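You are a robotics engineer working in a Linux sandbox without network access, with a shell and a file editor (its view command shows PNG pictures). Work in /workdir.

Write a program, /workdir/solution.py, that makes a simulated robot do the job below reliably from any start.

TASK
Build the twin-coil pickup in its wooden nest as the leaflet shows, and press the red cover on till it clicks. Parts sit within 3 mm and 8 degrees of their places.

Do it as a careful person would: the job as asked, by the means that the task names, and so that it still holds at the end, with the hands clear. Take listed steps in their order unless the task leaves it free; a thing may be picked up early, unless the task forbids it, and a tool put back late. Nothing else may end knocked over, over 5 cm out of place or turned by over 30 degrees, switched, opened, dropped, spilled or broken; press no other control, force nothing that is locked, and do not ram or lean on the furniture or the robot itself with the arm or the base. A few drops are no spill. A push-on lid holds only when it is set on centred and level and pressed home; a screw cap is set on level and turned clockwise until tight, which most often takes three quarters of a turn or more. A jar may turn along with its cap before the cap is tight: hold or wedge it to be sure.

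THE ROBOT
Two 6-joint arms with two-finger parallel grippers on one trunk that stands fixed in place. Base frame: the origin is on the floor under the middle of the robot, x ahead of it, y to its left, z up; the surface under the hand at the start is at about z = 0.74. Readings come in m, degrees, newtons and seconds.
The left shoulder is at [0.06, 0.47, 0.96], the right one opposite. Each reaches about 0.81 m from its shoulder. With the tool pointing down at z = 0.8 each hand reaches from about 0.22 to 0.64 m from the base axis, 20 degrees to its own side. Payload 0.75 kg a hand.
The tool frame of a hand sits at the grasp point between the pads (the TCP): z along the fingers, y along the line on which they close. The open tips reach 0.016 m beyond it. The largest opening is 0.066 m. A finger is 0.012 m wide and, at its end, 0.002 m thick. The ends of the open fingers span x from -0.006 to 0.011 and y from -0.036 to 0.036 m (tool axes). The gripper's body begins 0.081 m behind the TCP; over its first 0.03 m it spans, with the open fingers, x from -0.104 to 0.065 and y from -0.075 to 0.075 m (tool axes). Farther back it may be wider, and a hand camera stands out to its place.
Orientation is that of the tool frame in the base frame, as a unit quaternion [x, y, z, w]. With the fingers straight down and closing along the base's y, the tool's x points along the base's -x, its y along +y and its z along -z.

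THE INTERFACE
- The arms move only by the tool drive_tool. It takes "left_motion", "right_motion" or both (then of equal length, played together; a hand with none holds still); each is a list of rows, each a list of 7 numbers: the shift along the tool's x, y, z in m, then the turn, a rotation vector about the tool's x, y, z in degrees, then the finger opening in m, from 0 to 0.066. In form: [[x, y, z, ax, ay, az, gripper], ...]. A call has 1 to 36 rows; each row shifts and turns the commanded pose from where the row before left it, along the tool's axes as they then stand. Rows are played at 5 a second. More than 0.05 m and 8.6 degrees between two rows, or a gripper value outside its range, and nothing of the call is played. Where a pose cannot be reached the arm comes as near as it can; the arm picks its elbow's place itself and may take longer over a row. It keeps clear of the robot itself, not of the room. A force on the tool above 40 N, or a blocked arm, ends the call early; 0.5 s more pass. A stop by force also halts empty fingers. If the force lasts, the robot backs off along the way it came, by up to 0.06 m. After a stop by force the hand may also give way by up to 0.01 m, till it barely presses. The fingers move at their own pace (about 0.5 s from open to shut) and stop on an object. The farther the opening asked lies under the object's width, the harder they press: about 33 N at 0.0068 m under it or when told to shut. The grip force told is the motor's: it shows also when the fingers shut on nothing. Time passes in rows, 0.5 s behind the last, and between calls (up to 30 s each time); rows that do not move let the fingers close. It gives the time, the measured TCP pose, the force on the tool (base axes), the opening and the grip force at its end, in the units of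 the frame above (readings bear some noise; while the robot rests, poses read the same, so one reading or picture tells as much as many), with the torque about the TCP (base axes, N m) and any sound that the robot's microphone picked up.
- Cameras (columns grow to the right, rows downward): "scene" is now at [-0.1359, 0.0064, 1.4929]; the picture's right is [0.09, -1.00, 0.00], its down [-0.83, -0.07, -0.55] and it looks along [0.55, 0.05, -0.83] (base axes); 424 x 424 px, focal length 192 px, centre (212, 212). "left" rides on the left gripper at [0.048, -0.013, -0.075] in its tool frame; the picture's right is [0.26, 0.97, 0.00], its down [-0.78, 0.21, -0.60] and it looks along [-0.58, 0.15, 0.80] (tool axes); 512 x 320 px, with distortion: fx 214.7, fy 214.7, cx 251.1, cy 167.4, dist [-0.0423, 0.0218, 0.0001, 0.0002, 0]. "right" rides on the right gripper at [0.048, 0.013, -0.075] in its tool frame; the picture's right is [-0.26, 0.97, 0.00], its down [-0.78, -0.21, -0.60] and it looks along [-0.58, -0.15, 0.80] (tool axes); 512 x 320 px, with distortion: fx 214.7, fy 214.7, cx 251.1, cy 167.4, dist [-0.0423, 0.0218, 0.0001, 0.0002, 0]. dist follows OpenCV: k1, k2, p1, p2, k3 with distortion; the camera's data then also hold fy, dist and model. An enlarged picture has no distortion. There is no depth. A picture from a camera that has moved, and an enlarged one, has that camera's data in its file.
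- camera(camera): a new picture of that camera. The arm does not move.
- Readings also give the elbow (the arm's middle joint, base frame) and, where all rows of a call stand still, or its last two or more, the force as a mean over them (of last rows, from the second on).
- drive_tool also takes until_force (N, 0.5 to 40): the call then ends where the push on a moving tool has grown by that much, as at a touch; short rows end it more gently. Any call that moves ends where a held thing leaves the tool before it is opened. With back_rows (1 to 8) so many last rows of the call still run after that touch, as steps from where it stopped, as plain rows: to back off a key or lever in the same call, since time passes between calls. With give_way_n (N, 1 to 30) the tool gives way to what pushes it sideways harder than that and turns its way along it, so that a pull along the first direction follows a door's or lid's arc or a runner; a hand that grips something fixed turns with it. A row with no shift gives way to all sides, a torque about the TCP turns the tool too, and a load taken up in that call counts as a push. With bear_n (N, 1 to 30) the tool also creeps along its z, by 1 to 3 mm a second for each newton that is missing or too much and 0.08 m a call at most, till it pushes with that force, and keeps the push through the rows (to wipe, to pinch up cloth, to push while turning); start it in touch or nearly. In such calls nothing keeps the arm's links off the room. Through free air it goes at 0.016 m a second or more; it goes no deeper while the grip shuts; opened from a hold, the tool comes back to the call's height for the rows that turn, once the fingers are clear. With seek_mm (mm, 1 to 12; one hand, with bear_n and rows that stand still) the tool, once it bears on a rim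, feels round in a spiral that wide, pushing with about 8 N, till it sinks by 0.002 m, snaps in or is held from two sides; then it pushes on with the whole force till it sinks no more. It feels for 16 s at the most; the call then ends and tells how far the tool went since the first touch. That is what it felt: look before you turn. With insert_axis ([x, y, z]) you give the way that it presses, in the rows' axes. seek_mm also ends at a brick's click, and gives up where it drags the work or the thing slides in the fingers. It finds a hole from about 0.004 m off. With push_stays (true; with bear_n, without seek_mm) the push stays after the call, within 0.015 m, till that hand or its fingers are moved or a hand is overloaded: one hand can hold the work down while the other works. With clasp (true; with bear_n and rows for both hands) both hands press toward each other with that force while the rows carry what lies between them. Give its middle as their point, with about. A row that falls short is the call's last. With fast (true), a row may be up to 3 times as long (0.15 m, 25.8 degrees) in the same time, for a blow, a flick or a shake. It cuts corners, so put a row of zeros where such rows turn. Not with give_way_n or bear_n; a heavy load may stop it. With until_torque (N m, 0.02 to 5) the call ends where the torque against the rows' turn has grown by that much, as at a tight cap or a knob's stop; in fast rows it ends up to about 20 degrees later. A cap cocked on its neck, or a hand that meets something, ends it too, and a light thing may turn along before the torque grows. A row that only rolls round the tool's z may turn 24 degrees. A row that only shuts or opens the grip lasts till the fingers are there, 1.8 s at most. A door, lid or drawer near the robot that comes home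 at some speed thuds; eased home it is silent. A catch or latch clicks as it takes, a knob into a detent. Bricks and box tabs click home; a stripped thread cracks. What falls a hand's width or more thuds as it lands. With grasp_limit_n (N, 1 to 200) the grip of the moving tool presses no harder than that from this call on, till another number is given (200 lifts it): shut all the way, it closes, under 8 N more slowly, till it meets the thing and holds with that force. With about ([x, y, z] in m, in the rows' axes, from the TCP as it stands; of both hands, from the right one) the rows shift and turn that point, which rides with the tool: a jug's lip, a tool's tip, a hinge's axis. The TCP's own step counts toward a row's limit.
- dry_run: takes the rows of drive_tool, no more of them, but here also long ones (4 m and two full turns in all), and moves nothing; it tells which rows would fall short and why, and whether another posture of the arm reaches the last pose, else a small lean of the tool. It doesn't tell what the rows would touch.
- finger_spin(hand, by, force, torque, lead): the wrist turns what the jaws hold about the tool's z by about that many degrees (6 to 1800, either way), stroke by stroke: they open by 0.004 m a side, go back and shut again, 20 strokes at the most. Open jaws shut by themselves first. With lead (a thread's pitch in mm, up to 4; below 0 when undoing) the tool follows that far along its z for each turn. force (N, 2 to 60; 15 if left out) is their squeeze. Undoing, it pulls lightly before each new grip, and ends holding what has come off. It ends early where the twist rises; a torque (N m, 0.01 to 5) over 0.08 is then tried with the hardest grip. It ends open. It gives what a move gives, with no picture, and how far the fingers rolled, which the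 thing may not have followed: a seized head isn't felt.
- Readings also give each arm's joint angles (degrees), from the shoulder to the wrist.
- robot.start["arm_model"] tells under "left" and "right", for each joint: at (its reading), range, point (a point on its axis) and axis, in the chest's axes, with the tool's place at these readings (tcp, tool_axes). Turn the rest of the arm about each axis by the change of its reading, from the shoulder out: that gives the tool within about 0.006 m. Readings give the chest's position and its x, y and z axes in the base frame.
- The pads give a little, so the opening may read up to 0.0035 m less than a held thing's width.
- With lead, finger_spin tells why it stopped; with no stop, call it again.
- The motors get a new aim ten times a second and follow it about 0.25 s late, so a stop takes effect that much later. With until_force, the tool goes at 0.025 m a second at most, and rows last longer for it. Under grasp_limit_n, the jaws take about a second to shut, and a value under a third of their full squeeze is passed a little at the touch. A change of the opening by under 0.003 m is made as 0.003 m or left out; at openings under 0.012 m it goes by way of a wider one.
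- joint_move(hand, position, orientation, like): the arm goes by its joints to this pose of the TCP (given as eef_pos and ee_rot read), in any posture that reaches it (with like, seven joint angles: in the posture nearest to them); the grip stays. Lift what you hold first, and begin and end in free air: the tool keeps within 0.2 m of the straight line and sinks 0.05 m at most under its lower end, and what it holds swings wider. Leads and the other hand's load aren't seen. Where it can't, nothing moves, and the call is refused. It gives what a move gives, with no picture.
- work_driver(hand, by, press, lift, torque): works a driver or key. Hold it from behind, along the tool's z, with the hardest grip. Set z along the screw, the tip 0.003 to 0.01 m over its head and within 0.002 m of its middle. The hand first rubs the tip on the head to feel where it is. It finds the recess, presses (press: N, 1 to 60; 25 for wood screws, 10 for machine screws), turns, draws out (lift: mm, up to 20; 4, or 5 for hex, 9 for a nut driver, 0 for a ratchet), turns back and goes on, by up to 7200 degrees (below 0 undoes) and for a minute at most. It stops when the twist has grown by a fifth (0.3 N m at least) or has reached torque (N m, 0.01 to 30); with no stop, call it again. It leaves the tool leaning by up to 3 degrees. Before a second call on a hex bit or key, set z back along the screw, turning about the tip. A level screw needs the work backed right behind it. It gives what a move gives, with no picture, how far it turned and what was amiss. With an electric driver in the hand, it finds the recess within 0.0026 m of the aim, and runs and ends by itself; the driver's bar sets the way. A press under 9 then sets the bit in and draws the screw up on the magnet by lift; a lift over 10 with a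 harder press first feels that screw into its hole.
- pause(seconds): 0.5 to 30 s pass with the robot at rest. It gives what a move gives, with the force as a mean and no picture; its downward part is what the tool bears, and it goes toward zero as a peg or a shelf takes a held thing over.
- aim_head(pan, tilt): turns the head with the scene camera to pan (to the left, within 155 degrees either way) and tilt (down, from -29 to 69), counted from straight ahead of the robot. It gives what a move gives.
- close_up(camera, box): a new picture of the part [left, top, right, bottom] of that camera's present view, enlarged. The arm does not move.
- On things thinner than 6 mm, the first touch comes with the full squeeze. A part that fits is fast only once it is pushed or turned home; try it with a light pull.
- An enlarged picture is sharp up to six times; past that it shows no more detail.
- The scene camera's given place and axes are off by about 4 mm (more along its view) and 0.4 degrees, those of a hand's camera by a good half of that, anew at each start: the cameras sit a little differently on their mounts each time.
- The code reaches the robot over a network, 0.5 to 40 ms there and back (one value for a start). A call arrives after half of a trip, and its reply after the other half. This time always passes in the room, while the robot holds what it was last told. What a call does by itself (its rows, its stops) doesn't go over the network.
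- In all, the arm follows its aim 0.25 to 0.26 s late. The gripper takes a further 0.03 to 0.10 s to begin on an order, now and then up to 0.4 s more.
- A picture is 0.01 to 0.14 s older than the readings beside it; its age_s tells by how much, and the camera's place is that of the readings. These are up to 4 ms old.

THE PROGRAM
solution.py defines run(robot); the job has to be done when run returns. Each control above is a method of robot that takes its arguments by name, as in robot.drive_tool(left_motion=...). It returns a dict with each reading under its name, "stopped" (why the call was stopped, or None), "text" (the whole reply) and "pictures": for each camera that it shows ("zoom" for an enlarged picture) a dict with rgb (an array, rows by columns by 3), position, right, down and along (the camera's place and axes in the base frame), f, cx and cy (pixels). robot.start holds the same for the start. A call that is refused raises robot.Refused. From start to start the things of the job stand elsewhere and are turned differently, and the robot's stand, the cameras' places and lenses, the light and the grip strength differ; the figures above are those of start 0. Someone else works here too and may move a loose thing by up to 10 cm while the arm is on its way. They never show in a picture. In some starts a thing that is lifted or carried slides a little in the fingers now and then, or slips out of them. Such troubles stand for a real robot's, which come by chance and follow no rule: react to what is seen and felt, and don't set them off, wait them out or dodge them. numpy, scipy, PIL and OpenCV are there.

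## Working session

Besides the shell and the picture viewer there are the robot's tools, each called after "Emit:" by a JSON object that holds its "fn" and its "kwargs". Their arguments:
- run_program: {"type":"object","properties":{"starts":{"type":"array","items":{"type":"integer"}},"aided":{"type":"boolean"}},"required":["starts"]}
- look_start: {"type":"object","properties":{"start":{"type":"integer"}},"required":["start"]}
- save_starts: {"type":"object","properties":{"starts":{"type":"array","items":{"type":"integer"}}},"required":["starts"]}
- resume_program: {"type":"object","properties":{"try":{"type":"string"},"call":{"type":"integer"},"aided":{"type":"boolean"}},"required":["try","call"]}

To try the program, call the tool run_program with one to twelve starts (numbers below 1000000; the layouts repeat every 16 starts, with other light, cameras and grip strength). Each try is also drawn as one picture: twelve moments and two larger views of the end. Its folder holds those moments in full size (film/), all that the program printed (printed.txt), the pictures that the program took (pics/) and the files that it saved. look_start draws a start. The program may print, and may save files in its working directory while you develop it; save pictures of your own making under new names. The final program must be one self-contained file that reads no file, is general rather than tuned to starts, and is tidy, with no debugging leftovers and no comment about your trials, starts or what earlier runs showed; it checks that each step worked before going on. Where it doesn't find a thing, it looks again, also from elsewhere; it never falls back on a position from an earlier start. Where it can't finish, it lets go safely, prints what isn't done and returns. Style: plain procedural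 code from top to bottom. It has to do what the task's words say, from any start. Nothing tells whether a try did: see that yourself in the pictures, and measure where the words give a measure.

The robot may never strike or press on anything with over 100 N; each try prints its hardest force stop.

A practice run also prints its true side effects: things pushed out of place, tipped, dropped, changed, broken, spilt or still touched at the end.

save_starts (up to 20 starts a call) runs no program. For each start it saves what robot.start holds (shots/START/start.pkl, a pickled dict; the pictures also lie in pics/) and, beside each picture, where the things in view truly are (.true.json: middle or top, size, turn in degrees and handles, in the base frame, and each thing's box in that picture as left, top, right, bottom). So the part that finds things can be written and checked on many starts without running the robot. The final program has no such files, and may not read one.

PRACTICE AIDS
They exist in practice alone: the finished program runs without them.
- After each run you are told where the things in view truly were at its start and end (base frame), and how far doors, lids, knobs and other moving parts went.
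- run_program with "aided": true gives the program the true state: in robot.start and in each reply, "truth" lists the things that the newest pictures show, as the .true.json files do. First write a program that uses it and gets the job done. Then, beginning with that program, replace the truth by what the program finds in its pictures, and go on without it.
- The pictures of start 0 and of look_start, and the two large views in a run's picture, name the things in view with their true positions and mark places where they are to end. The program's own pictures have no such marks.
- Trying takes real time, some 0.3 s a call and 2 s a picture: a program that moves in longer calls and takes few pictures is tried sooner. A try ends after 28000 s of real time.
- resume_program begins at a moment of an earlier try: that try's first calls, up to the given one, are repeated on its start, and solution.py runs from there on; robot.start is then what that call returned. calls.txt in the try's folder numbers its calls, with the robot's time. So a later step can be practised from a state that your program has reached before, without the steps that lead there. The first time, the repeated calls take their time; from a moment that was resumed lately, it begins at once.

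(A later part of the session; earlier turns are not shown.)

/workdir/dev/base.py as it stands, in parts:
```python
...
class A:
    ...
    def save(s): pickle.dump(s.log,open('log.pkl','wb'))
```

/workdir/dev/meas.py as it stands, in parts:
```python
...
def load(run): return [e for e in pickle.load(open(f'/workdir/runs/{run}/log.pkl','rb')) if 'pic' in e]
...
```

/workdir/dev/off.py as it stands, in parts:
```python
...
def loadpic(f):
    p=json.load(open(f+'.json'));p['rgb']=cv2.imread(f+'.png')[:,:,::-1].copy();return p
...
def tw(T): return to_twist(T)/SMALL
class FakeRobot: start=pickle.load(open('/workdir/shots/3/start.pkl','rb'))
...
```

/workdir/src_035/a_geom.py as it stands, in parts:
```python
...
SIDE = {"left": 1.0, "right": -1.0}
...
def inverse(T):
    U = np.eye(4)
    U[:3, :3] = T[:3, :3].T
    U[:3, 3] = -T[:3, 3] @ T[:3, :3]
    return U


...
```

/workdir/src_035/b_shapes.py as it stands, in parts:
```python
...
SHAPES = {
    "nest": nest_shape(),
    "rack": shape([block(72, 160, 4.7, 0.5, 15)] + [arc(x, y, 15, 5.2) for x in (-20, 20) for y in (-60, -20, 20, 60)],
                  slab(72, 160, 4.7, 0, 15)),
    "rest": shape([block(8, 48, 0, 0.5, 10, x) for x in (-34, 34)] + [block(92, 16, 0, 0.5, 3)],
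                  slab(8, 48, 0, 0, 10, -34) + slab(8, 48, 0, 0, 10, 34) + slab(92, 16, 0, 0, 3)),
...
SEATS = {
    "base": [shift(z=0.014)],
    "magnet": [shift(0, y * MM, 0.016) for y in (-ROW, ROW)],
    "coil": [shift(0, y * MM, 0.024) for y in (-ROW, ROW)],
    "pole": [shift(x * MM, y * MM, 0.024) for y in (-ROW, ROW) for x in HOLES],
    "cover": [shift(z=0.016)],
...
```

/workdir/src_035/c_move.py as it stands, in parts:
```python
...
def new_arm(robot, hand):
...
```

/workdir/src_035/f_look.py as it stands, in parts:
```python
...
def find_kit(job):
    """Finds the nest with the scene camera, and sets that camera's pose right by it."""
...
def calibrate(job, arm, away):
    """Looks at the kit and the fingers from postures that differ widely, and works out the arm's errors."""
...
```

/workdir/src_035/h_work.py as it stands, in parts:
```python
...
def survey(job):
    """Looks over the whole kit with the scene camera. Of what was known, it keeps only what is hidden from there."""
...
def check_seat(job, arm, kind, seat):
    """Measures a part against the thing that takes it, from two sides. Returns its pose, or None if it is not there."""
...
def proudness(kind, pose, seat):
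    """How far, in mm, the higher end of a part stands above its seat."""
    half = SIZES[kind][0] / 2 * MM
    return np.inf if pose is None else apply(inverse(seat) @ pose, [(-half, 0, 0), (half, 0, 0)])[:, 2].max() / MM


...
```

Emit:
{"fn": "run_program", "kwargs": {"starts": [1008,1009,1010,1011,1012,1013,1014,1015]}}

```text
start 1008: the program ran to its end; ended at 737 s after 447 calls; force stops 0; side effects: none; picture: runs/035_start1008/film.png
truly, at the start (base frame, m): green pickup base middle [0.358, -0.019, 0.762], turned -92.0 degrees; grey bar magnet middle [0.298, -0.211, 0.744], turned -68.0 degrees; wound coil middle [0.549, -0.199, 0.747], turned -120.0 degrees; grey bar magnet middle [0.478, -0.179, 0.744], turned 65.0 degrees; wound coil middle [0.39, -0.213, 0.747], turned -168.0 degrees; steel pole piece middle [0.509, 0.055, 0.75], turned -70.0 degrees; steel pole piece middle [0.614, 0.176, 0.75], turned 100.0 degrees; steel pole piece middle [0.63, -0.169, 0.75], turned -125.0 degrees; steel pole piece middle [0.418, 0.168, 0.75], turned 98.0 degrees; steel pole piece middle [0.43, 0.027, 0.75], turned -172.0 degrees; steel pole piece middle [0.33, 0.075, 0.75], turned -76.0 degrees; steel pole piece middle [0.366, 0.162, 0.75], turned -156.0 degrees; steel pole piece middle [0.302, 0.164, 0.75], turned -58.0 degrees; red pickup cover middle [0.619, -0.021, 0.754], turned 89.0 degrees; silver knurled nut middle [0.375, 0.255, 0.744], turned -90.0 degrees; red tape gun middle [0.489, -0.378, 0.769], turned 5.0 degrees
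truly, at the end (base frame, m): green pickup base middle [0.481, -0.054, 0.766], turned -90.0 degrees; wound coil middle [0.47, -0.055, 0.771], turned -90.0 degrees; grey bar magnet middle [0.492, -0.054, 0.76], turned 90.0 degrees; wound coil middle [0.492, -0.055, 0.771], turned 90.0 degrees; steel pole piece middle [0.492, -0.083, 0.774], turned -142.0 degrees; steel pole piece middle [0.492, -0.026, 0.774], turned 105.0 degrees; steel pole piece middle [0.492, -0.064, 0.774], turned -133.0 degrees; steel pole piece middle [0.469, -0.026, 0.774], turned 161.0 degrees; steel pole piece middle [0.492, -0.046, 0.774], turned 76.0 degrees; steel pole piece middle [0.469, -0.083, 0.774], turned -128.0 degrees; steel pole piece middle [0.47, -0.045, 0.774], turned -13.0 degrees; steel pole piece middle [0.47, -0.064, 0.774], turned 106.0 degrees; red pickup cover middle [0.481, -0.054, 0.77], turned 90.0 degrees; tapered control panel middle [0.37, 0.4, 0.751], turned -90.0 degrees; brown carton left bottom flap middle [0.378, -0.565, 0.748], turned to 0.0 degrees (shut 90.0, open 0.0); brown carton front bottom flap middle [0.374, -0.595, 0.742], turned to 0.0 degrees (shut 90.0, open 0.0)
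truly, parts that move: brown carton left bottom flap turns from 90 (shut) to 0 (open) degrees: 0 at the start, 0 to 0 on the way, 0 at the end; brown carton front bottom flap turns from 90 (shut) to 0 (open) degrees: 0 at the start, 0 to 0 on the way, 0 at the end
The pickup is built and its cover is pressed home.

start 1009: the program ran to its end; ended at 1262 s after 856 calls; force stops 0; side effects: none; picture: runs/035_start1009/film.png
truly, at the start (base frame, m): green pickup base middle [0.312, 0.178, 0.752], turned 143.0 degrees; grey bar magnet middle [0.363, -0.001, 0.744], turned 68.0 degrees; wound coil middle [0.417, -0.194, 0.747], turned -90.0 degrees; grey bar magnet middle [0.354, -0.211, 0.744], turned -97.0 degrees; wound coil middle [0.532, -0.228, 0.747], turned 162.0 degrees; steel pole piece middle [0.562, 0.192, 0.75], turned -31.0 degrees; steel pole piece middle [0.497, -0.008, 0.745], turned 80.0 degrees; steel pole piece middle [0.354, -0.117, 0.75], turned -140.0 degrees; steel pole piece middle [0.616, 0.059, 0.75], turned 62.0 degrees; steel pole piece middle [0.373, -0.205, 0.745], turned 80.0 degrees; steel pole piece middle [0.586, 0.025, 0.75], turned 106.0 degrees; red pickup cover middle [0.568, -0.104, 0.754], turned 92.0 degrees; silver knurled nut middle [0.325, 0.255, 0.744], turned -90.0 degrees; silver knurled nut middle [0.385, 0.255, 0.744], turned -90.0 degrees; red tape gun middle [0.439, -0.378, 0.769], turned 5.0 degrees; silver knurled nut middle [0.445, 0.255, 0.744], turned -90.0 degrees
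truly, at the end (base frame, m): green pickup base middle [0.431, -0.054, 0.766], turned -90.0 degrees; grey bar magnet middle [0.445, -0.055, 0.762], turned 90.0 degrees; wound coil middle [0.419, -0.054, 0.771], turned -90.0 degrees; wound coil middle [0.472, 0.017, 0.767], turned 45.0 degrees; steel pole piece middle [0.435, -0.055, 0.765], turned 180.0 degrees; steel pole piece middle [0.578, -0.015, 0.745], turned 90.0 degrees; steel pole piece middle [0.419, -0.082, 0.774], turned 80.0 degrees; steel pole piece middle [0.419, -0.026, 0.774], turned 4.0 degrees; steel pole piece middle [0.419, -0.045, 0.774], turned 62.0 degrees; steel pole piece middle [0.435, -0.026, 0.777], turned -178.0 degrees; steel pole piece middle [0.272, 0.009, 0.75], turned -55.0 degrees; red pickup cover middle [0.568, -0.104, 0.754], turned 92.0 degrees; tapered control panel middle [0.32, 0.4, 0.751], turned -90.0 degrees; brown carton left bottom flap middle [0.328, -0.565, 0.748], turned to 0.0 degrees (shut 90.0, open 0.0); brown carton front bottom flap middle [0.324, -0.595, 0.742], turned to 0.0 degrees (shut 90.0, open 0.0); brown carton left wall middle [0.415, -0.565, 0.748], turned to 2.0 degrees (shut 90.0, open 0.0)
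truly, parts that move: brown carton left bottom flap turns from 90 (shut) to 0 (open) degrees: 0 at the start, 0 to 0 on the way, 0 at the end; brown carton front bottom flap turns from 90 (shut) to 0 (open) degrees: 0 at the start, 0 to 0 on the way, 0 at the end; brown carton left wall turns from 90 (shut) to 0 (open) degrees: 2 at the start, 2 to 2 on the way, 2 at the end
Not done, because a pole could not be found, grasped or fitted. Still to fit: 5 x pole, 1 x cover.

start 1010: the program ran to its end; ended at 724 s after 448 calls; force stops 0; side effects: none; picture: runs/035_start1010/film.png
truly, at the start (base frame, m): green pickup base middle [0.341, 0.024, 0.757], turned -94.0 degrees; grey bar magnet middle [0.629, -0.087, 0.744], turned 55.0 degrees; wound coil middle [0.388, -0.155, 0.747], turned 150.0 degrees; grey bar magnet middle [0.638, -0.214, 0.744], turned 67.0 degrees; wound coil middle [0.549, -0.181, 0.747], turned 152.0 degrees; steel pole piece middle [0.536, 0.179, 0.75], turned -156.0 degrees; steel pole piece middle [0.624, 0.125, 0.75], turned 26.0 degrees; steel pole piece middle [0.633, -0.038, 0.75], turned 166.0 degrees; steel pole piece middle [0.306, 0.139, 0.75], turned 91.0 degrees; steel pole piece middle [0.433, 0.171, 0.75], turned -38.0 degrees; steel pole piece middle [0.576, 0.209, 0.75], turned 84.0 degrees; steel pole piece middle [0.412, 0.054, 0.75], turned 154.0 degrees; steel pole piece middle [0.394, -0.003, 0.75], turned 174.0 degrees; red pickup cover middle [0.615, 0.043, 0.754], turned -68.0 degrees; silver knurled nut middle [0.375, 0.255, 0.744], turned -90.0 degrees; silver knurled nut middle [0.435, 0.255, 0.744], turned -90.0 degrees
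truly, at the end (base frame, m): green pickup base middle [0.48, -0.056, 0.766], turned -90.0 degrees; wound coil middle [0.469, -0.055, 0.771], turned -90.0 degrees; wound coil middle [0.492, -0.055, 0.771], turned -90.0 degrees; steel pole piece middle [0.469, -0.046, 0.774], turned -109.0 degrees; steel pole piece middle [0.492, -0.046, 0.774], turned 15.0 degrees; steel pole piece middle [0.469, -0.065, 0.774], turned 124.0 degrees; steel pole piece middle [0.492, -0.065, 0.774], turned 27.0 degrees; steel pole piece middle [0.469, -0.026, 0.774], turned -14.0 degrees; steel pole piece middle [0.492, -0.027, 0.774], turned 107.0 degrees; steel pole piece middle [0.492, -0.084, 0.774], turned 75.0 degrees; steel pole piece middle [0.469, -0.083, 0.774], turned 82.0 degrees; red pickup cover middle [0.48, -0.056, 0.77], turned -90.0 degrees; tapered control panel middle [0.37, 0.4, 0.751], turned -90.0 degrees; brown carton left bottom flap middle [0.378, -0.565, 0.748], turned to 0.0 degrees (shut 90.0, open 0.0); brown carton front bottom flap middle [0.374, -0.595, 0.742], turned to 0.0 degrees (shut 90.0, open 0.0); brown carton left wall middle [0.465, -0.565, 0.748], turned to 2.0 degrees (shut 90.0, open 0.0)
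truly, parts that move: brown carton left bottom flap turns from 90 (shut) to 0 (open) degrees: 0 at the start, 0 to 0 on the way, 0 at the end; brown carton front bottom flap turns from 90 (shut) to 0 (open) degrees: 0 at the start, 0 to 0 on the way, 0 at the end; brown carton left wall turns from 90 (shut) to 0 (open) degrees: 2 at the start, 2 to 2 on the way, 2 at the end
The pickup is built and its cover is pressed home.

start 1011: the program ran to its end; ended at 657 s after 411 calls; force stops 0; side effects: none; picture: runs/035_start1011/film.png
truly, at the start (base frame, m): green pickup base middle [0.34, 0.219, 0.752], turned 48.0 degrees; grey bar magnet middle [0.413, 0.125, 0.744], turned -129.0 degrees; wound coil middle [0.35, -0.103, 0.747], turned -132.0 degrees; grey bar magnet middle [0.48, -0.081, 0.744], turned 159.0 degrees; wound coil middle [0.596, -0.107, 0.747], turned 64.0 degrees; steel pole piece middle [0.327, 0.02, 0.75], turned 55.0 degrees; steel pole piece middle [0.397, 0.0, 0.75], turned -157.0 degrees; steel pole piece middle [0.333, 0.123, 0.75], turned -49.0 degrees; steel pole piece middle [0.46, 0.296, 0.75], turned -36.0 degrees; steel pole piece middle [0.308, -0.019, 0.75], turned 18.0 degrees; steel pole piece middle [0.406, 0.038, 0.75], turned 112.0 degrees; steel pole piece middle [0.6, 0.289, 0.75], turned -60.0 degrees; steel pole piece middle [0.424, -0.147, 0.75], turned -45.0 degrees; red pickup cover middle [0.615, 0.078, 0.754], turned 122.0 degrees; silver knurled nut middle [0.375, 0.355, 0.744], turned -90.0 degrees; silver knurled nut middle [0.435, 0.355, 0.744], turned -90.0 degrees
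truly, at the end (base frame, m): green pickup base middle [0.481, 0.044, 0.766], turned 90.0 degrees; grey bar magnet middle [0.469, 0.044, 0.76], turned -90.0 degrees; wound coil middle [0.492, 0.045, 0.771], turned -90.0 degrees; grey bar magnet middle [0.492, 0.045, 0.76], turned -90.0 degrees; wound coil middle [0.47, 0.045, 0.771], turned 90.0 degrees; steel pole piece middle [0.492, 0.016, 0.774], turned 84.0 degrees; steel pole piece middle [0.469, 0.054, 0.774], turned 134.0 degrees; steel pole piece middle [0.492, 0.073, 0.774], turned -40.0 degrees; steel pole piece middle [0.492, 0.035, 0.774], turned -158.0 degrees; steel pole piece middle [0.47, 0.035, 0.774], turned 34.0 degrees; steel pole piece middle [0.469, 0.073, 0.774], turned 104.0 degrees; steel pole piece middle [0.492, 0.054, 0.774], turned -59.0 degrees; steel pole piece middle [0.47, 0.016, 0.774], turned -74.0 degrees; red pickup cover middle [0.481, 0.044, 0.77], turned 90.0 degrees; tapered control panel middle [0.37, 0.5, 0.751], turned -90.0 degrees; brown carton left bottom flap middle [0.378, -0.465, 0.748], turned to 0.0 degrees (shut 90.0, open 0.0)
truly, parts that move: brown carton left bottom flap turns from 90 (shut) to 0 (open) degrees: 0 at the start, 0 to 0 on the way, 0 at the end; brown carton front bottom flap turns from 90 (shut) to 0 (open) degrees: 0 at the start, 0 to 0 on the way, 0 at the end; brown carton left wall turns from 90 (shut) to 0 (open) degrees: 2 at the start, 2 to 2 on the way, 2 at the end
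The pickup is built and its cover is pressed home.

start 1012: the program ran to its end; ended at 695 s after 416 calls; force stops 0; side effects: none; picture: runs/035_start1012/film.png
truly, at the start (base frame, m): green pickup base middle [0.323, -0.119, 0.759], turned 45.0 degrees; grey bar magnet middle [0.595, -0.233, 0.744], turned 47.0 degrees; wound coil middle [0.37, -0.245, 0.747], turned -5.0 degrees; grey bar magnet middle [0.278, -0.22, 0.744], turned -120.0 degrees; wound coil middle [0.516, -0.22, 0.747], turned -91.0 degrees; steel pole piece middle [0.6, 0.1, 0.75], turned -149.0 degrees; steel pole piece middle [0.358, 0.144, 0.75], turned -160.0 degrees; steel pole piece middle [0.588, -0.151, 0.75], turned -1.0 degrees; steel pole piece middle [0.343, 0.1, 0.75], turned 112.0 degrees; steel pole piece middle [0.558, 0.159, 0.75], turned 118.0 degrees; red pickup cover middle [0.574, -0.011, 0.754], turned -112.0 degrees; silver knurled nut middle [0.325, 0.255, 0.744], turned -90.0 degrees; silver knurled nut middle [0.385, 0.255, 0.744], turned -90.0 degrees; red jack nut middle [0.505, 0.255, 0.744], turned -90.0 degrees; red tape gun middle [0.439, -0.378, 0.769], turned 5.0 degrees; tapered control panel middle [0.32, 0.4, 0.751], turned -90.0 degrees
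truly, at the end (base frame, m): green pickup base middle [0.431, -0.054, 0.766], turned -90.0 degrees; wound coil middle [0.442, -0.055, 0.771], turned -90.0 degrees; wound coil middle [0.419, -0.054, 0.771], turned -90.0 degrees; steel pole piece middle [0.419, -0.083, 0.774], turned 163.0 degrees; steel pole piece middle [0.419, -0.045, 0.774], turned 164.0 degrees; steel pole piece middle [0.442, -0.045, 0.774], turned -163.0 degrees; steel pole piece middle [0.442, -0.064, 0.774], turned -139.0 degrees; steel pole piece middle [0.419, -0.064, 0.774], turned -34.0 degrees; steel pole piece middle [0.419, -0.026, 0.774], turned 75.0 degrees; steel pole piece middle [0.442, -0.026, 0.774], turned 131.0 degrees; steel pole piece middle [0.442, -0.083, 0.774], turned -148.0 degrees; red pickup cover middle [0.431, -0.054, 0.77], turned -90.0 degrees; tapered control panel middle [0.32, 0.4, 0.751], turned -90.0 degrees; brown carton left bottom flap middle [0.328, -0.565, 0.748], turned to 0.0 degrees (shut 90.0, open 0.0); brown carton front bottom flap middle [0.324, -0.595, 0.742], turned to 0.0 degrees (shut 90.0, open 0.0); brown carton left wall middle [0.415, -0.565, 0.748], turned to 2.0 degrees (shut 90.0, open 0.0)
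truly, parts that move: brown carton left bottom flap turns from 90 (shut) to 0 (open) degrees: 0 at the start, 0 to 0 on the way, 0 at the end; brown carton front bottom flap turns from 90 (shut) to 0 (open) degrees: 0 at the start, 0 to 0 on the way, 0 at the end; brown carton left wall turns from 90 (shut) to 0 (open) degrees: 2 at the start, 2 to 2 on the way, 2 at the end; brown carton left top flap turns from 90 (shut) to 0 (open) degrees: 0 at the start, 0 to 0 on the way, 0 at the end
The pickup is built and its cover is pressed home.

start 1013: the program ran to its end; ended at 707 s after 447 calls; force stops 0; side effects: none; picture: runs/035_start1013/film.png
truly, at the start (base frame, m): green pickup base middle [0.317, -0.173, 0.752], turned -47.0 degrees; grey bar magnet middle [0.287, 0.138, 0.744], turned 104.0 degrees; wound coil middle [0.455, -0.159, 0.747], turned -142.0 degrees; grey bar magnet middle [0.356, -0.118, 0.744], turned -153.0 degrees; wound coil middle [0.568, -0.12, 0.747], turned 111.0 degrees; steel pole piece middle [0.502, 0.193, 0.75], turned -155.0 degrees; steel pole piece middle [0.386, 0.242, 0.75], turned -23.0 degrees; steel pole piece middle [0.273, -0.003, 0.75], turned -72.0 degrees; steel pole piece middle [0.3, 0.263, 0.75], turned 171.0 degrees; steel pole piece middle [0.614, 0.17, 0.75], turned -103.0 degrees; steel pole piece middle [0.274, 0.046, 0.75], turned -39.0 degrees; steel pole piece middle [0.328, 0.123, 0.75], turned 130.0 degrees; steel pole piece middle [0.29, 0.076, 0.75], turned 100.0 degrees; red pickup cover middle [0.545, 0.032, 0.754], turned 81.0 degrees; silver knurled nut middle [0.325, 0.305, 0.744], turned -90.0 degrees; silver knurled nut middle [0.385, 0.305, 0.744], turned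 -90.0 degrees
truly, at the end (base frame, m): green pickup base middle [0.43, -0.006, 0.766], turned -90.0 degrees; grey bar magnet middle [0.418, -0.006, 0.76], turned -90.0 degrees; wound coil middle [0.418, -0.005, 0.771], turned -90.0 degrees; grey bar magnet middle [0.441, -0.006, 0.76], turned 90.0 degrees; wound coil middle [0.441, -0.005, 0.771], turned 90.0 degrees; steel pole piece middle [0.441, -0.014, 0.774], turned -156.0 degrees; steel pole piece middle [0.418, -0.034, 0.774], turned -136.0 degrees; steel pole piece middle [0.418, -0.014, 0.774], turned -45.0 degrees; steel pole piece middle [0.418, 0.023, 0.774], turned -168.0 degrees; steel pole piece middle [0.441, -0.034, 0.774], turned -118.0 degrees; steel pole piece middle [0.441, 0.005, 0.774], turned -12.0 degrees; steel pole piece middle [0.418, 0.005, 0.774], turned -166.0 degrees; steel pole piece middle [0.441, 0.023, 0.774], turned 136.0 degrees; red pickup cover middle [0.43, -0.006, 0.77], turned 90.0 degrees; tapered control panel middle [0.32, 0.45, 0.751], turned -90.0 degrees; brown carton left bottom flap middle [0.328, -0.515, 0.748], turned to 0.0 degrees (shut 90.0, open 0.0)
truly, parts that move: brown carton left bottom flap turns from 90 (shut) to 0 (open) degrees: 0 at the start, 0 to 0 on the way, 0 at the end; brown carton front bottom flap turns from 90 (shut) to 0 (open) degrees: 0 at the start, 0 to 0 on the way, 0 at the end
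The pickup is built and its cover is pressed home.

start 1014: the program ran to its end; ended at 879 s after 538 calls; force stops 0; side effects: none; picture: runs/035_start1014/film.png
truly, at the start (base frame, m): green pickup base middle [0.408, -0.189, 0.757], turned 52.0 degrees; grey bar magnet middle [0.68, -0.247, 0.744], turned 146.0 degrees; wound coil middle [0.47, -0.295, 0.747], turned 179.0 degrees; grey bar magnet middle [0.496, -0.027, 0.744], turned 8.0 degrees; wound coil middle [0.596, -0.242, 0.747], turned -81.0 degrees; steel pole piece middle [0.405, 0.031, 0.75], turned -51.0 degrees; steel pole piece middle [0.36, -0.042, 0.75], turned -67.0 degrees; steel pole piece middle [0.419, -0.037, 0.75], turned 90.0 degrees; steel pole piece middle [0.414, -0.008, 0.75], turned -113.0 degrees; steel pole piece middle [0.37, 0.083, 0.75], turned -18.0 degrees; steel pole piece middle [0.385, 0.115, 0.75], turned -18.0 degrees; steel pole piece middle [0.513, -0.02, 0.758], turned 16.0 degrees; steel pole piece middle [0.65, 0.101, 0.75], turned 79.0 degrees; red pickup cover middle [0.675, -0.099, 0.754], turned -88.0 degrees; silver knurled nut middle [0.425, 0.205, 0.744], turned -90.0 degrees; silver knurled nut middle [0.485, 0.205, 0.744], turned -90.0 degrees
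truly, at the end (base frame, m): green pickup base middle [0.531, -0.104, 0.766], turned -90.0 degrees; wound coil middle [0.543, -0.104, 0.771], turned 90.0 degrees; grey bar magnet middle [0.543, -0.105, 0.76], turned 90.0 degrees; wound coil middle [0.52, -0.104, 0.771], turned -90.0 degrees; steel pole piece middle [0.52, -0.094, 0.774], turned -105.0 degrees; steel pole piece middle [0.543, -0.094, 0.774], turned -43.0 degrees; steel pole piece middle [0.543, -0.113, 0.774], turned 16.0 degrees; steel pole piece middle [0.542, -0.132, 0.774], turned 130.0 degrees; steel pole piece middle [0.52, -0.075, 0.774], turned -73.0 degrees; steel pole piece middle [0.519, -0.114, 0.774], turned -76.0 degrees; steel pole piece middle [0.519, -0.133, 0.774], turned -37.0 degrees; steel pole piece middle [0.543, -0.075, 0.774], turned 46.0 degrees; red pickup cover middle [0.531, -0.104, 0.77], turned -90.0 degrees; tapered control panel middle [0.42, 0.35, 0.751], turned -90.0 degrees; brown carton left bottom flap middle [0.428, -0.615, 0.748], turned to 0.0 degrees (shut 90.0, open 0.0); brown carton front bottom flap middle [0.424, -0.645, 0.742], turned to 0.0 degrees (shut 90.0, open 0.0)
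truly, parts that move: brown carton left bottom flap turns from 90 (shut) to 0 (open) degrees: 0 at the start, 0 to 0 on the way, 0 at the end; brown carton front bottom flap turns from 90 (shut) to 0 (open) degrees: 0 at the start, 0 to 0 on the way, 0 at the end
The pickup is built and its cover is pressed home.

start 1015: the program ran to its end; ended at 805 s after 471 calls; force stops 0; side effects: none; picture: runs/035_start1015/film.png
truly, at the start (base frame, m): green pickup base middle [0.392, 0.226, 0.758], turned -129.0 degrees; grey bar magnet middle [0.459, 0.035, 0.744], turned -159.0 degrees; wound coil middle [0.539, -0.192, 0.747], turned -21.0 degrees; grey bar magnet middle [0.424, -0.215, 0.744], turned -27.0 degrees; wound coil middle [0.348, 0.023, 0.747], turned 13.0 degrees; steel pole piece middle [0.36, -0.151, 0.75], turned -34.0 degrees; steel pole piece middle [0.378, 0.125, 0.745], turned -87.0 degrees; steel pole piece middle [0.318, 0.095, 0.75], turned 171.0 degrees; steel pole piece middle [0.59, 0.045, 0.75], turned 123.0 degrees; steel pole piece middle [0.634, 0.103, 0.75], turned -2.0 degrees; steel pole piece middle [0.417, -0.166, 0.75], turned 139.0 degrees; steel pole piece middle [0.307, -0.095, 0.75], turned -102.0 degrees; steel pole piece middle [0.537, -0.08, 0.75], turned -101.0 degrees; red pickup cover middle [0.598, -0.061, 0.754], turned 99.0 degrees; silver knurled nut middle [0.375, 0.255, 0.744], turned -90.0 degrees; silver knurled nut middle [0.495, 0.255, 0.744], turned -90.0 degrees
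truly, at the end (base frame, m): green pickup base middle [0.48, -0.055, 0.766], turned 90.0 degrees; grey bar magnet middle [0.469, -0.056, 0.76], turned -90.0 degrees; wound coil middle [0.468, -0.056, 0.771], turned 90.0 degrees; grey bar magnet middle [0.493, -0.055, 0.76], turned 90.0 degrees; wound coil middle [0.492, -0.056, 0.771], turned 90.0 degrees; steel pole piece middle [0.469, -0.084, 0.774], turned -134.0 degrees; steel pole piece middle [0.492, -0.028, 0.774], turned -44.0 degrees; steel pole piece middle [0.491, -0.065, 0.774], turned 67.0 degrees; steel pole piece middle [0.469, -0.046, 0.774], turned 95.0 degrees; steel pole piece middle [0.469, -0.027, 0.774], turned -29.0 degrees; steel pole piece middle [0.469, -0.065, 0.774], turned 167.0 degrees; steel pole piece middle [0.492, -0.046, 0.774], turned 154.0 degrees; steel pole piece middle [0.492, -0.084, 0.774], turned -105.0 degrees; red pickup cover middle [0.48, -0.055, 0.77], turned 90.0 degrees; tapered control panel middle [0.37, 0.4, 0.751], turned -90.0 degrees; brown carton left bottom flap middle [0.378, -0.565, 0.748], turned to 0.0 degrees (shut 90.0, open 0.0)
truly, parts that move: brown carton left bottom flap turns from 90 (shut) to 0 (open) degrees: 0 at the start, 0 to 0 on the way, 0 at the end; brown carton front bottom flap turns from 90 (shut) to 0 (open) degrees: 0 at the start, 0 to 0 on the way, 0 at the end
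The pickup is built and its cover is pressed home.
```

```bash
cd /workdir; ls runs/035_start1009/pics | grep png | sed 's/_zoom.png//' | tr '\n' ' '; echo; sed -n '40,48p' runs/035_start1009/calls.txt | cut -c1-160; grep -ciE "left the tool|stopped" runs/035_start1009/calls.txt
```

```text
000_left.png 000_right.png 000_scene.png 005_scene.png 006 007 008 009 011 015 018 021 027 030 033 036 042 045 048 054 056 059 061 067 077 090 092 097 107 117 119 122 130 141 143 146 154 167 169 173 183 189 200 203 208 219 229 231 258 270 275 284 298 302 311 316 321 326 332 338 344 350 368 377 383 389 395 401 406 413 419 436 451 456 462 470 476 482 495 497 500 501 502 503 506 528 537 549 558 567 577 594 603 611 622 632 644 654 664 676 687 696 706 715 726 728 729 730 731 735 745 754 762 770 777 788 793 799 817 825 831 837 843 848 854 859 867 884 894 904 906 908 909 910 911 
40 129.5 s close_up
41 135.2 s drive_tool
42 135.2 s close_up
43 140.2 s drive_tool
44 140.2 s close_up
45 147.3 s drive_tool
46 155.1 s drive_tool
47 158.4 s drive_tool
48 158.4 s close_up
0
```

```bash
cd /workdir && cat > dev/pm.py <<'E'
import sys
from PIL import Image,ImageDraw
d,sc,cols=sys.argv[1],float(sys.argv[2]),int(sys.argv[3]);ks=sys.argv[4:]
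w,h=int(512*sc),int(320*sc);W=Image.new('RGB',(w*cols,h*((len(ks)+cols-1)//cols)))
for i,k in enumerate(ks):
    m=Image.open(f'/workdir/runs/{d}/pics/{int(k):03d}_zoom.png').convert('RGB');m=m.resize((int(m.width*h/m.height),h));ImageDraw.Draw(m).text((3,3),k,fill=(255,255,0));W.paste(m,(w*(i%cols),h*(i//cols)))
W.save('/tmp/m.png')
E
python3 dev/pm.py 035_start1009 0.75 4 107 117 119 122 130 141 143 154 167 169 183 189 200 203 219 229
```

```text
(no output)
```

View /tmp/m.png

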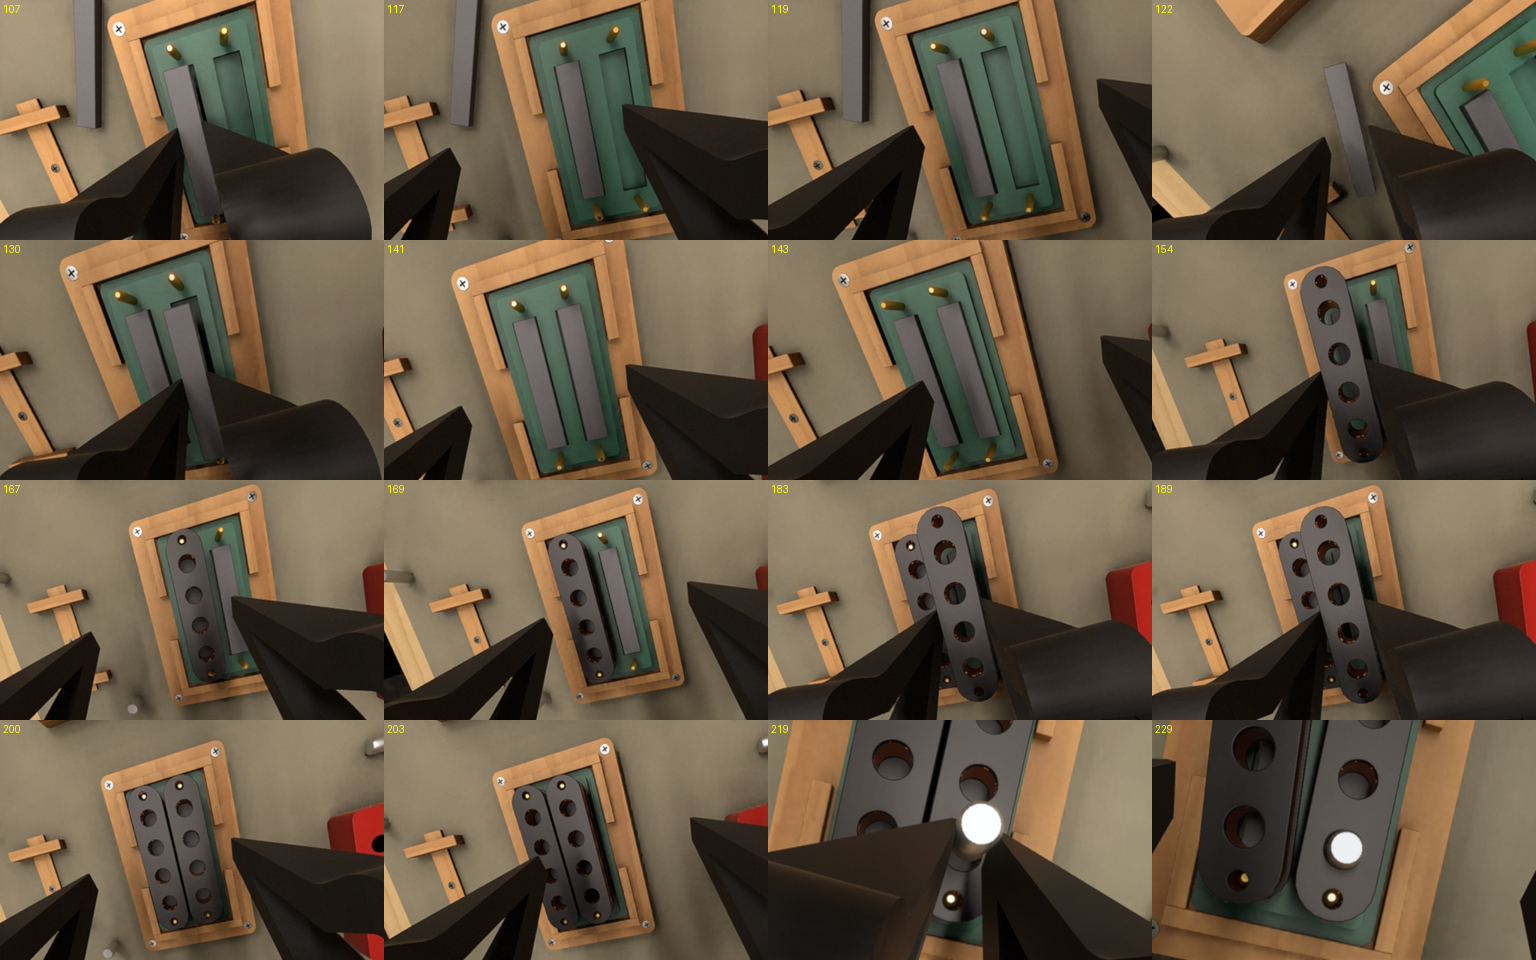

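```bash
cd /workdir; cat dev/off.py | cut -c1-200; cat dev/dbg.py | cut -c1-200; cat runs/035_start1009/pics/141_zoom.json | tr -d ' \n' | cut -c1-500
```

```text
import pickle,sys,json,glob,time
for f in sorted(glob.glob('/workdir/src/*.py')): exec(compile(open(f).read(),f,'exec'))
np.set_printoptions(precision=2,suppress=True,linewidth=190)
OPP=np.array([[.33,.34,.33],[1,-1,0],[-.5,-.5,1]],np.float32)
def mkview(p):
    C=np.eye(4);C[:3,:3]=Rotation.from_matrix(np.c_[p['right'],p['down'],p['along']]).as_matrix();C[:3,3]=p['position']
    return dict(rgb=p['rgb'],colour=cv2.GaussianBlur(p['rgb'].astype(np.float32)@OPP.T,(0,0),0.6),f=p['f'],centre=np.array([p['cx'],p['cy']])-0.5,pose=C,fingers=np.zeros((0,6,4)))
def loadpic(f):
    p=json.load(open(f+'.json'));p['rgb']=cv2.imread(f+'.png')[:,:,::-1].copy();return p
def draw(view,group,pose,im=None,col=(0,255,255),screens=(),s=2):
    if im is None: im=cv2.resize(view['rgb'][:,:,::-1],None,fx=s,fy=s,interpolation=cv2.INTER_CUBIC)
    e=visible_edges(view,group,pose,screens)
    for u in project(view,apply(pose,e[:,:3]))[0]: cv2.circle(im,tuple(np.round(((u+.5)*s-.5)*8).astype(int).tolist()),6,col,-1,cv2.LINE_AA,3)
    return im
def ldir(s): return f'/workdir/runs/004_start{s}' if 1<=s<=8 else f'/workdir/runs/005_start{s}'
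def kindof(t): return next((k for k in ['base','magnet','coil','pole','cover'] if k in t['name']),None)
def ltruth(s):
    T={}
    for L in json.load(open(ldir(s)+'/truth.json')):
        for t in L: T[tuple(t['centre'])]=t
    return [t for t in T.values() if kindof(t)]
def scatter(sets,w=260,h=240,title=''):
    im=np.full((h,w,3),255,np.uint8);A=np.vstack([np.c_[x,y] for x,y in sets]);lo,hi=A.min(0),A.max(0)+1e-9
    f=lambda p:(int(10+(p[0]-lo[0])/(hi[0]-lo[0])*(w-20)),int(h-10-(p[1]-lo[1])/(hi[1]-lo[1])*(h-30)))
    cv2.line(im,f((0,lo[1])),f((0,hi[1])),(200,200,200));cv2.line(im,f((lo[0],0)),f((hi[0],0)),(200,200,200))
    for (x,y),c in zip(sets,[(255,0,0),(0,0,255),(0,150,0),(0,0,0)]):
        for p in zip(x,y): cv2.circle(im,f(p),2,c,-1)
    cv2.putText(im,f'{title} x {lo[0]:.2f}..{hi[0]:.2f} y {lo[1]:.2f}..{hi[1]:.2f}',(2,12),0,.38,(0,0,0));return im
def jac(h,q):
    frames = joint_frames(h,q)
    axes = [F[:3, 1] if j in (1, 2, 4) else -SIDE[h] * F[:3, 2] for j, F in enumerate(frames[:6])]
    return np.array([np.r_[np.cross(a, frames[-1][:3,3] - F[:3, 3]), a] for a, F in zip(axes, frames)]).T
def log(*a): print(*[round(float(x),2) if isinstance(x,(float,np.floating)) else x for x in a])
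def trace(*a,**k): pass
def tw(T): return to_twist(T)/SMALL
class FakeRobot: start=pickle.load(open('/workdir/shots/3/start.pkl','rb'))
def fakejob(N): return {"robot":FakeRobot,"arms":{h:new_arm(FakeRobot,h) for h in SIDE},"things":[],"built":[],"nest":N}

# ---- debugging aids (development builds only)
import pickle, sys, os, time
np.set_printoptions(precision=2, suppress=True, linewidth=220)
DBG = {"n": 0, "calls": 0, "t": 0, "truth": None}
def log(*a):
    if "f" not in DBG: DBG["f"] = open("out.txt", "a")
    print(f"[{DBG['calls']} {DBG['t']:.0f}s]", *[round(float(x), 2) if isinstance(x, (float, np.floating)) else x for x in a], file=DBG["f"], flush=True)
def tw(T): return to_twist(T) / np.repeat([MM, DEG], 3)
def trace(tag, view, group, pose, share=0, screens=(), **extra):
    os.makedirs("dbg", exist_ok=True)
    DBG["n"] += 1
    name = f"dbg/{DBG['n']:03d}_{DBG['calls']}_{tag}"
    v = {k: x for k, x in view.items() if k not in ("colour", "maps", "tint", "clear", "rgb")}
    v["png"] = cv2.imencode(".png", view["rgb"].astype(np.uint8))[1]
    names = lambda G: [(next((k for k in SHAPES if SHAPES[k] is f), f), a) for f, a in G]
    pickle.dump(dict(view=v, group=names(group), pose=pose, share=share, screens=names(screens), truth=DBG["truth"], **extra), open(name + ".pkl", "wb"))
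class Spy:
    def __init__(s, robot): s.r = robot; s.start = robot.start; s.Refused = robot.Refused
    def __getattr__(s, name):
        def call(**kw):
            r = getattr(s.r, name)(**kw)
            DBG["calls"] += 1
            DBG["t"] = r.get("time", DBG["t"])
            if r.get("truth") and r.get("pictures"): DBG["truth"] = r["truth"]
            extra = [l for l in r["text"].split("\n") if l.strip() and "joints allow" not in l and not l.startswith(("left_", "right_", "chest", "head", "time", "stops so"))]
            if name not in ("camera", "close_up") and (extra or r["stopped"]): log("REPLY", name, r["stopped"], extra)
            return r
        return call
def checkpoint(job):
    os.makedirs("ck", exist_ok=True)
    j = dict(job, robot=None, arms={h: dict(a, robot=None) for h, a in job["arms"].items()}, start=job["robot"].start)
    pickle.dump(j, open(f"ck/{DBG['calls']}.pkl", "wb")); log("CHECKPOINT")
def restore(robot, path):
    job = pickle.load(open(path, "rb")); robot.start = job.pop("start"); job["robot"] = robot
    for a in job["arms"].values(): a["robot"] = robot
    job.setdefault("mirages", [])
    DBG["calls"] = int(os.path.basename(path)[:-4])
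    return job
{"position":[0.4366,-0.0389,0.909],"right":[0.9569,-0.2788,-0.0812],"down":[-0.2453,-0.9257,0.2881],"along":[-0.1555,-0.2558,-0.9541],"f":350.6,"cx":223.8,"cy":262.4,"age_s":0.044}
```

```bash
cd /workdir && cat > dev/replay.py <<'E'
exec(open('/workdir/dev/off.py').read())
import os
D='/workdir/runs/035_start1009/pics/'
class R:
    Refused=KeyError
    start=dict(FakeRobot.start)
    queue=sorted(f[:-4] for f in glob.glob(D+'*.png') if not os.path.basename(f).startswith('000'))
    def aim_head(**k): pass
    def camera(**k): return {'pictures':{'scene':loadpic(R.queue.pop(0))},'text':''}
    def close_up(**k): return {'pictures':{'zoom':loadpic(R.queue.pop(0))},'text':''}
R.start['pictures']={h:loadpic(D+'000_'+h) for h in ('left','right','scene')}
def drive(arm,c): arm['width']=arm['opening'];arm['joints']=c[-1];return True
job={"robot":R,"arms":{h:new_arm(R,h) for h in SIDE},"things":[],"mirages":[],"built":[]}
find_kit(job);survey(job)
for h in SIDE: calibrate(job,job['arms'][h],0.215)
N=job['nest'];arm=job['arms']['right'];out=[]
def trace(tag,view,group,pose,share=0,screens=(),**extra):
    if tag.startswith('after'):
        os.makedirs(D+'../dbg',exist_ok=True);out.append(0)
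        v={k:x for k,x in view.items() if k not in ("colour","maps","tint","clear","rgb")};v["png"]=cv2.imencode(".png",view["rgb"].astype(np.uint8))[1]
        names=lambda G:[(next((k for k in SHAPES if SHAPES[k] is f),f),a) for f,a in G]
        pickle.dump(dict(view=v,group=names(group),pose=pose,share=share,screens=names(screens),truth=None,**extra),open(D+f'../dbg/{len(out):03d}_{cur[(len(out)-1)%2]}_{tag}.pkl','wb'))
for kind,k,cur in [('base',0,(90,92)),('magnet',1,(117,119)),('magnet',0,(141,143)),('coil',1,(167,169)),('coil',0,(200,203))]:
    R.queue=[D+f'{c:03d}_zoom' for c in cur];seat=N@SEATS[kind][k]
    p=check_seat(job,arm,kind,seat);print('=>',kind,proudness(kind,p,seat),tw(inverse(seat)@p));job['built'].append(dict(kind=kind,pose=seat))
E
python3 dev/replay.py 2>&1 | cut -c1-120
```

```text
dropped doubtful pole [360.85 -22.93 744.71] 0.5
dropped doubtful pole [657.63  79.93 744.71] 0.5
survey [('cov', [574, -101, 754], 0.99), ('coi', [423, -192, 747], 0.99), ('pol', [622, 61, 751], 0.9), ('pol', [592, 27
calibrated left 0 7 [-1.19  1.4   0.51  0.69  2.78  0.85 -0.55 -0.8   0.13  1.85  0.56  2.07  1.49  3.46  2.86 -0.03  0.
calibrated right 0 0 [0. 0. 0. 0. 0. 0. 0. 0. 0. 0. 0. 0. 0. 0. 0. 0. 0. 0.] []
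seat nest 0.0 [0. 0. 0. 0. 0. 0.]
seat nest 0.0 [0. 0. 0. 0. 0. 0.]
Traceback (most recent call last):
  File "/workdir/dev/replay.py", line 25, in <module>
    p=check_seat(job,arm,kind,seat);print('=>',kind,proudness(kind,p,seat),tw(inverse(seat)@p));job['built'].append(dict
                                                                              ~~~~~~~~~~~~~^~
ValueError: matmul: Input operand 1 does not have enough dimensions (has 0, gufunc core with signature (n?,k),(k,m?)->(n
```

```bash
cd /workdir && for f in $(ls runs/035_start1009/pics/*.json | head -28); do echo -n "$(basename $f .json) "; python3 -c "import json,sys;p=json.load(open('$f'));print(p['position'],p['f'])"; done | paste - - ; grep -c close_up runs/035_start1009/calls.txt
```

```text
000_left [0.2876, 0.1006, 1.0523] 214.7	000_right [0.3202, -0.1858, 1.0519] 214.7
000_scene [-0.1343, -0.0062, 1.4948] 207.7	005_scene [-0.1302, -0.0, 1.4998] 207.7
006_zoom [-0.1302, -0.0, 1.4998] 591.2	007_zoom [-0.1302, -0.0, 1.4998] 1087.4
008_zoom [-0.1302, -0.0, 1.4998] 1087.4	009_zoom [-0.1302, -0.0, 1.4998] 978.7
011_zoom [-0.1302, -0.0, 1.4998] 978.7	015_zoom [0.4296, 0.1507, 0.9345] 280.5
018_zoom [0.4668, 0.0588, 0.9528] 280.5	021_zoom [0.3422, 0.0597, 0.9344] 280.5
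027_zoom [0.3693, 0.0765, 0.9445] 280.5	030_zoom [0.4418, 0.1503, 0.9348] 280.5
033_zoom [0.2625, -0.0293, 0.9347] 280.5	036_zoom [0.4923, -0.0087, 0.9436] 280.5
042_zoom [0.3644, -0.1154, 0.9341] 280.5	045_zoom [0.3868, -0.0171, 0.9525] 280.5
048_zoom [0.2986, -0.0952, 0.9343] 280.5	054_zoom [0.3758, -0.114, 0.9339] 280.5
056_zoom [0.2651, -0.0525, 0.9329] 280.5	059_zoom [0.3553, 0.0353, 0.9313] 280.5
061_zoom [0.5116, 0.0017, 0.9311] 280.5	067_zoom [0.3308, 0.1442, 0.8677] 331.7
077_zoom [0.4303, -0.0197, 0.8755] 348.6	090_zoom [0.4098, -0.0213, 0.904] 377.8
092_zoom [0.4555, -0.0213, 0.9029] 350.4	097_zoom [0.3338, -0.2169, 0.8605] 301.8
131
```

Emit:
{"fn": "save_starts", "kwargs": {"starts": [1009]}}

```text
shots/1009: start.pkl, pics/000_scene.true.json, pics/000_right.true.json, pics/000_left.true.json
```

```bash
cd /workdir && sed -i "s#start=dict(FakeRobot.start)#start=pickle.load(open('/workdir/shots/1009/start.pkl','rb'))#; /^R.start\['pictures'\]/d" dev/replay.py && python3 dev/replay.py 2>&1 | cut -c1-100 | tail -n +4
```

```text
calibrated left 7 7 [ 0.58  0.85  0.06  0.06  1.15 -0.1  -0.61 -0.43  0.03  1.95  0.73  2.34 -2.69  
calibrated right 7 7 [ 1.91  0.09  0.05 -0.29 -0.21  0.84  0.04  0.14 -0.01 -1.    1.2  -0.17  1.61 
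seat nest 0.16 [-0.52  1.74 -0.   -0.02 -0.01 -2.9 ]
seat nest 0.1 [ 0.61  1.67 -0.06 -0.01 -0.01 -0.66]
Traceback (most recent call last):
  File "/workdir/dev/replay.py", line 24, in <module>
    p=check_seat(job,arm,kind,seat);print('=>',kind,proudness(kind,p,seat),tw(inverse(seat)@p));job[
                                                                              ~~~~~~~~~~~~~^~
ValueError: matmul: Input operand 1 does not have enough dimensions (has 0, gufunc core with signatu
```

```bash
cd /workdir && sed -i "s#p=check_seat(job,arm,kind,seat)#p=check_seat(job,job['arms']['left' if kind=='base' else 'right'],kind,seat)#" dev/replay.py && python3 dev/replay.py 2>&1 | cut -c1-100 | tail -n +6
```

```text
seat nest 0.95 [-0.03  0.17 -0.04  0.03 -0.04 -0.03]
after base 0.88 [-0.11  0.42 -0.07  0.27 -0.08  0.27]
seat nest 0.96 [ 0.4  -0.12  0.19  0.   -0.02 -0.05]
after base 0.9 [-0.16  0.24  0.21 -0.13  0.01  0.28]
=> base 0.005287057824557702 [-0.19  0.37 -0.14  0.2   0.16  0.3 ]
seat base 0.89 [ 0.28 -0.2   0.28  0.01 -0.01  0.01]
after magnet 0.98 [ 0.27  0.06 -0.38 -0.06  0.76 -0.32]
seat base 0.87 [ 0.08 -0.17  0.11 -0.05 -0.02  0.07]
after magnet 0.95 [ 0.32  0.2  -0.33  0.88  0.22 -0.43]
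=> magnet 0.04912091728780148 [ 0.3   0.19 -0.31  0.83  0.57 -0.32]
seat base 0.85 [ 0.57  0.12  0.3  -0.05 -0.    0.08]
after magnet 0.97 [ 0.38 -0.47 -0.25 -0.09  0.81  0.07]
seat base 0.87 [ 0.11  0.03  0.19 -0.02 -0.06  0.07]
after magnet 0.96 [ 0.41 -0.33 -0.67  0.39  0.46  0.13]
=> magnet -0.19857955286928786 [ 0.4  -0.44 -0.41  0.13  0.33  0.09]
seat base 0.87 [ 0.64 -0.39  0.46  0.   -0.   -0.02]
after coil 0.89 [ 0.47 -0.14 -0.15  0.21  0.25 -0.08]
seat base 0.91 [ 0.43 -0.24  0.15  0.   -0.02  0.06]
after coil 0.93 [ 0.57 -0.04 -0.2   0.25 -0.34 -0.1 ]
=> coil 0.025133271883072728 [ 0.52 -0.13 -0.06  0.13 -0.1  -0.05]
seat base 0.85 [ 0.45  0.9   0.4  -0.    0.01 -0.  ]
after coil 0.89 [ 0.33  0.45 -0.06  0.56 -0.13  0.04]
seat base 0.9 [ 0.15  0.57  0.07  0.02 -0.01  0.21]
after coil 0.96 [ 0.29  2.07 -1.1   4.46  0.46 -0.2 ]
=> coil 0.8675673492788558 [ 0.23  1.75  0.38  5.15  0.58 -0.08]
```

```bash
cd /workdir; python3 dev/pm.py 035_start1009 1.0 3 143 169 200 203 229 258 270 275 284
```

```text
(no output)
```

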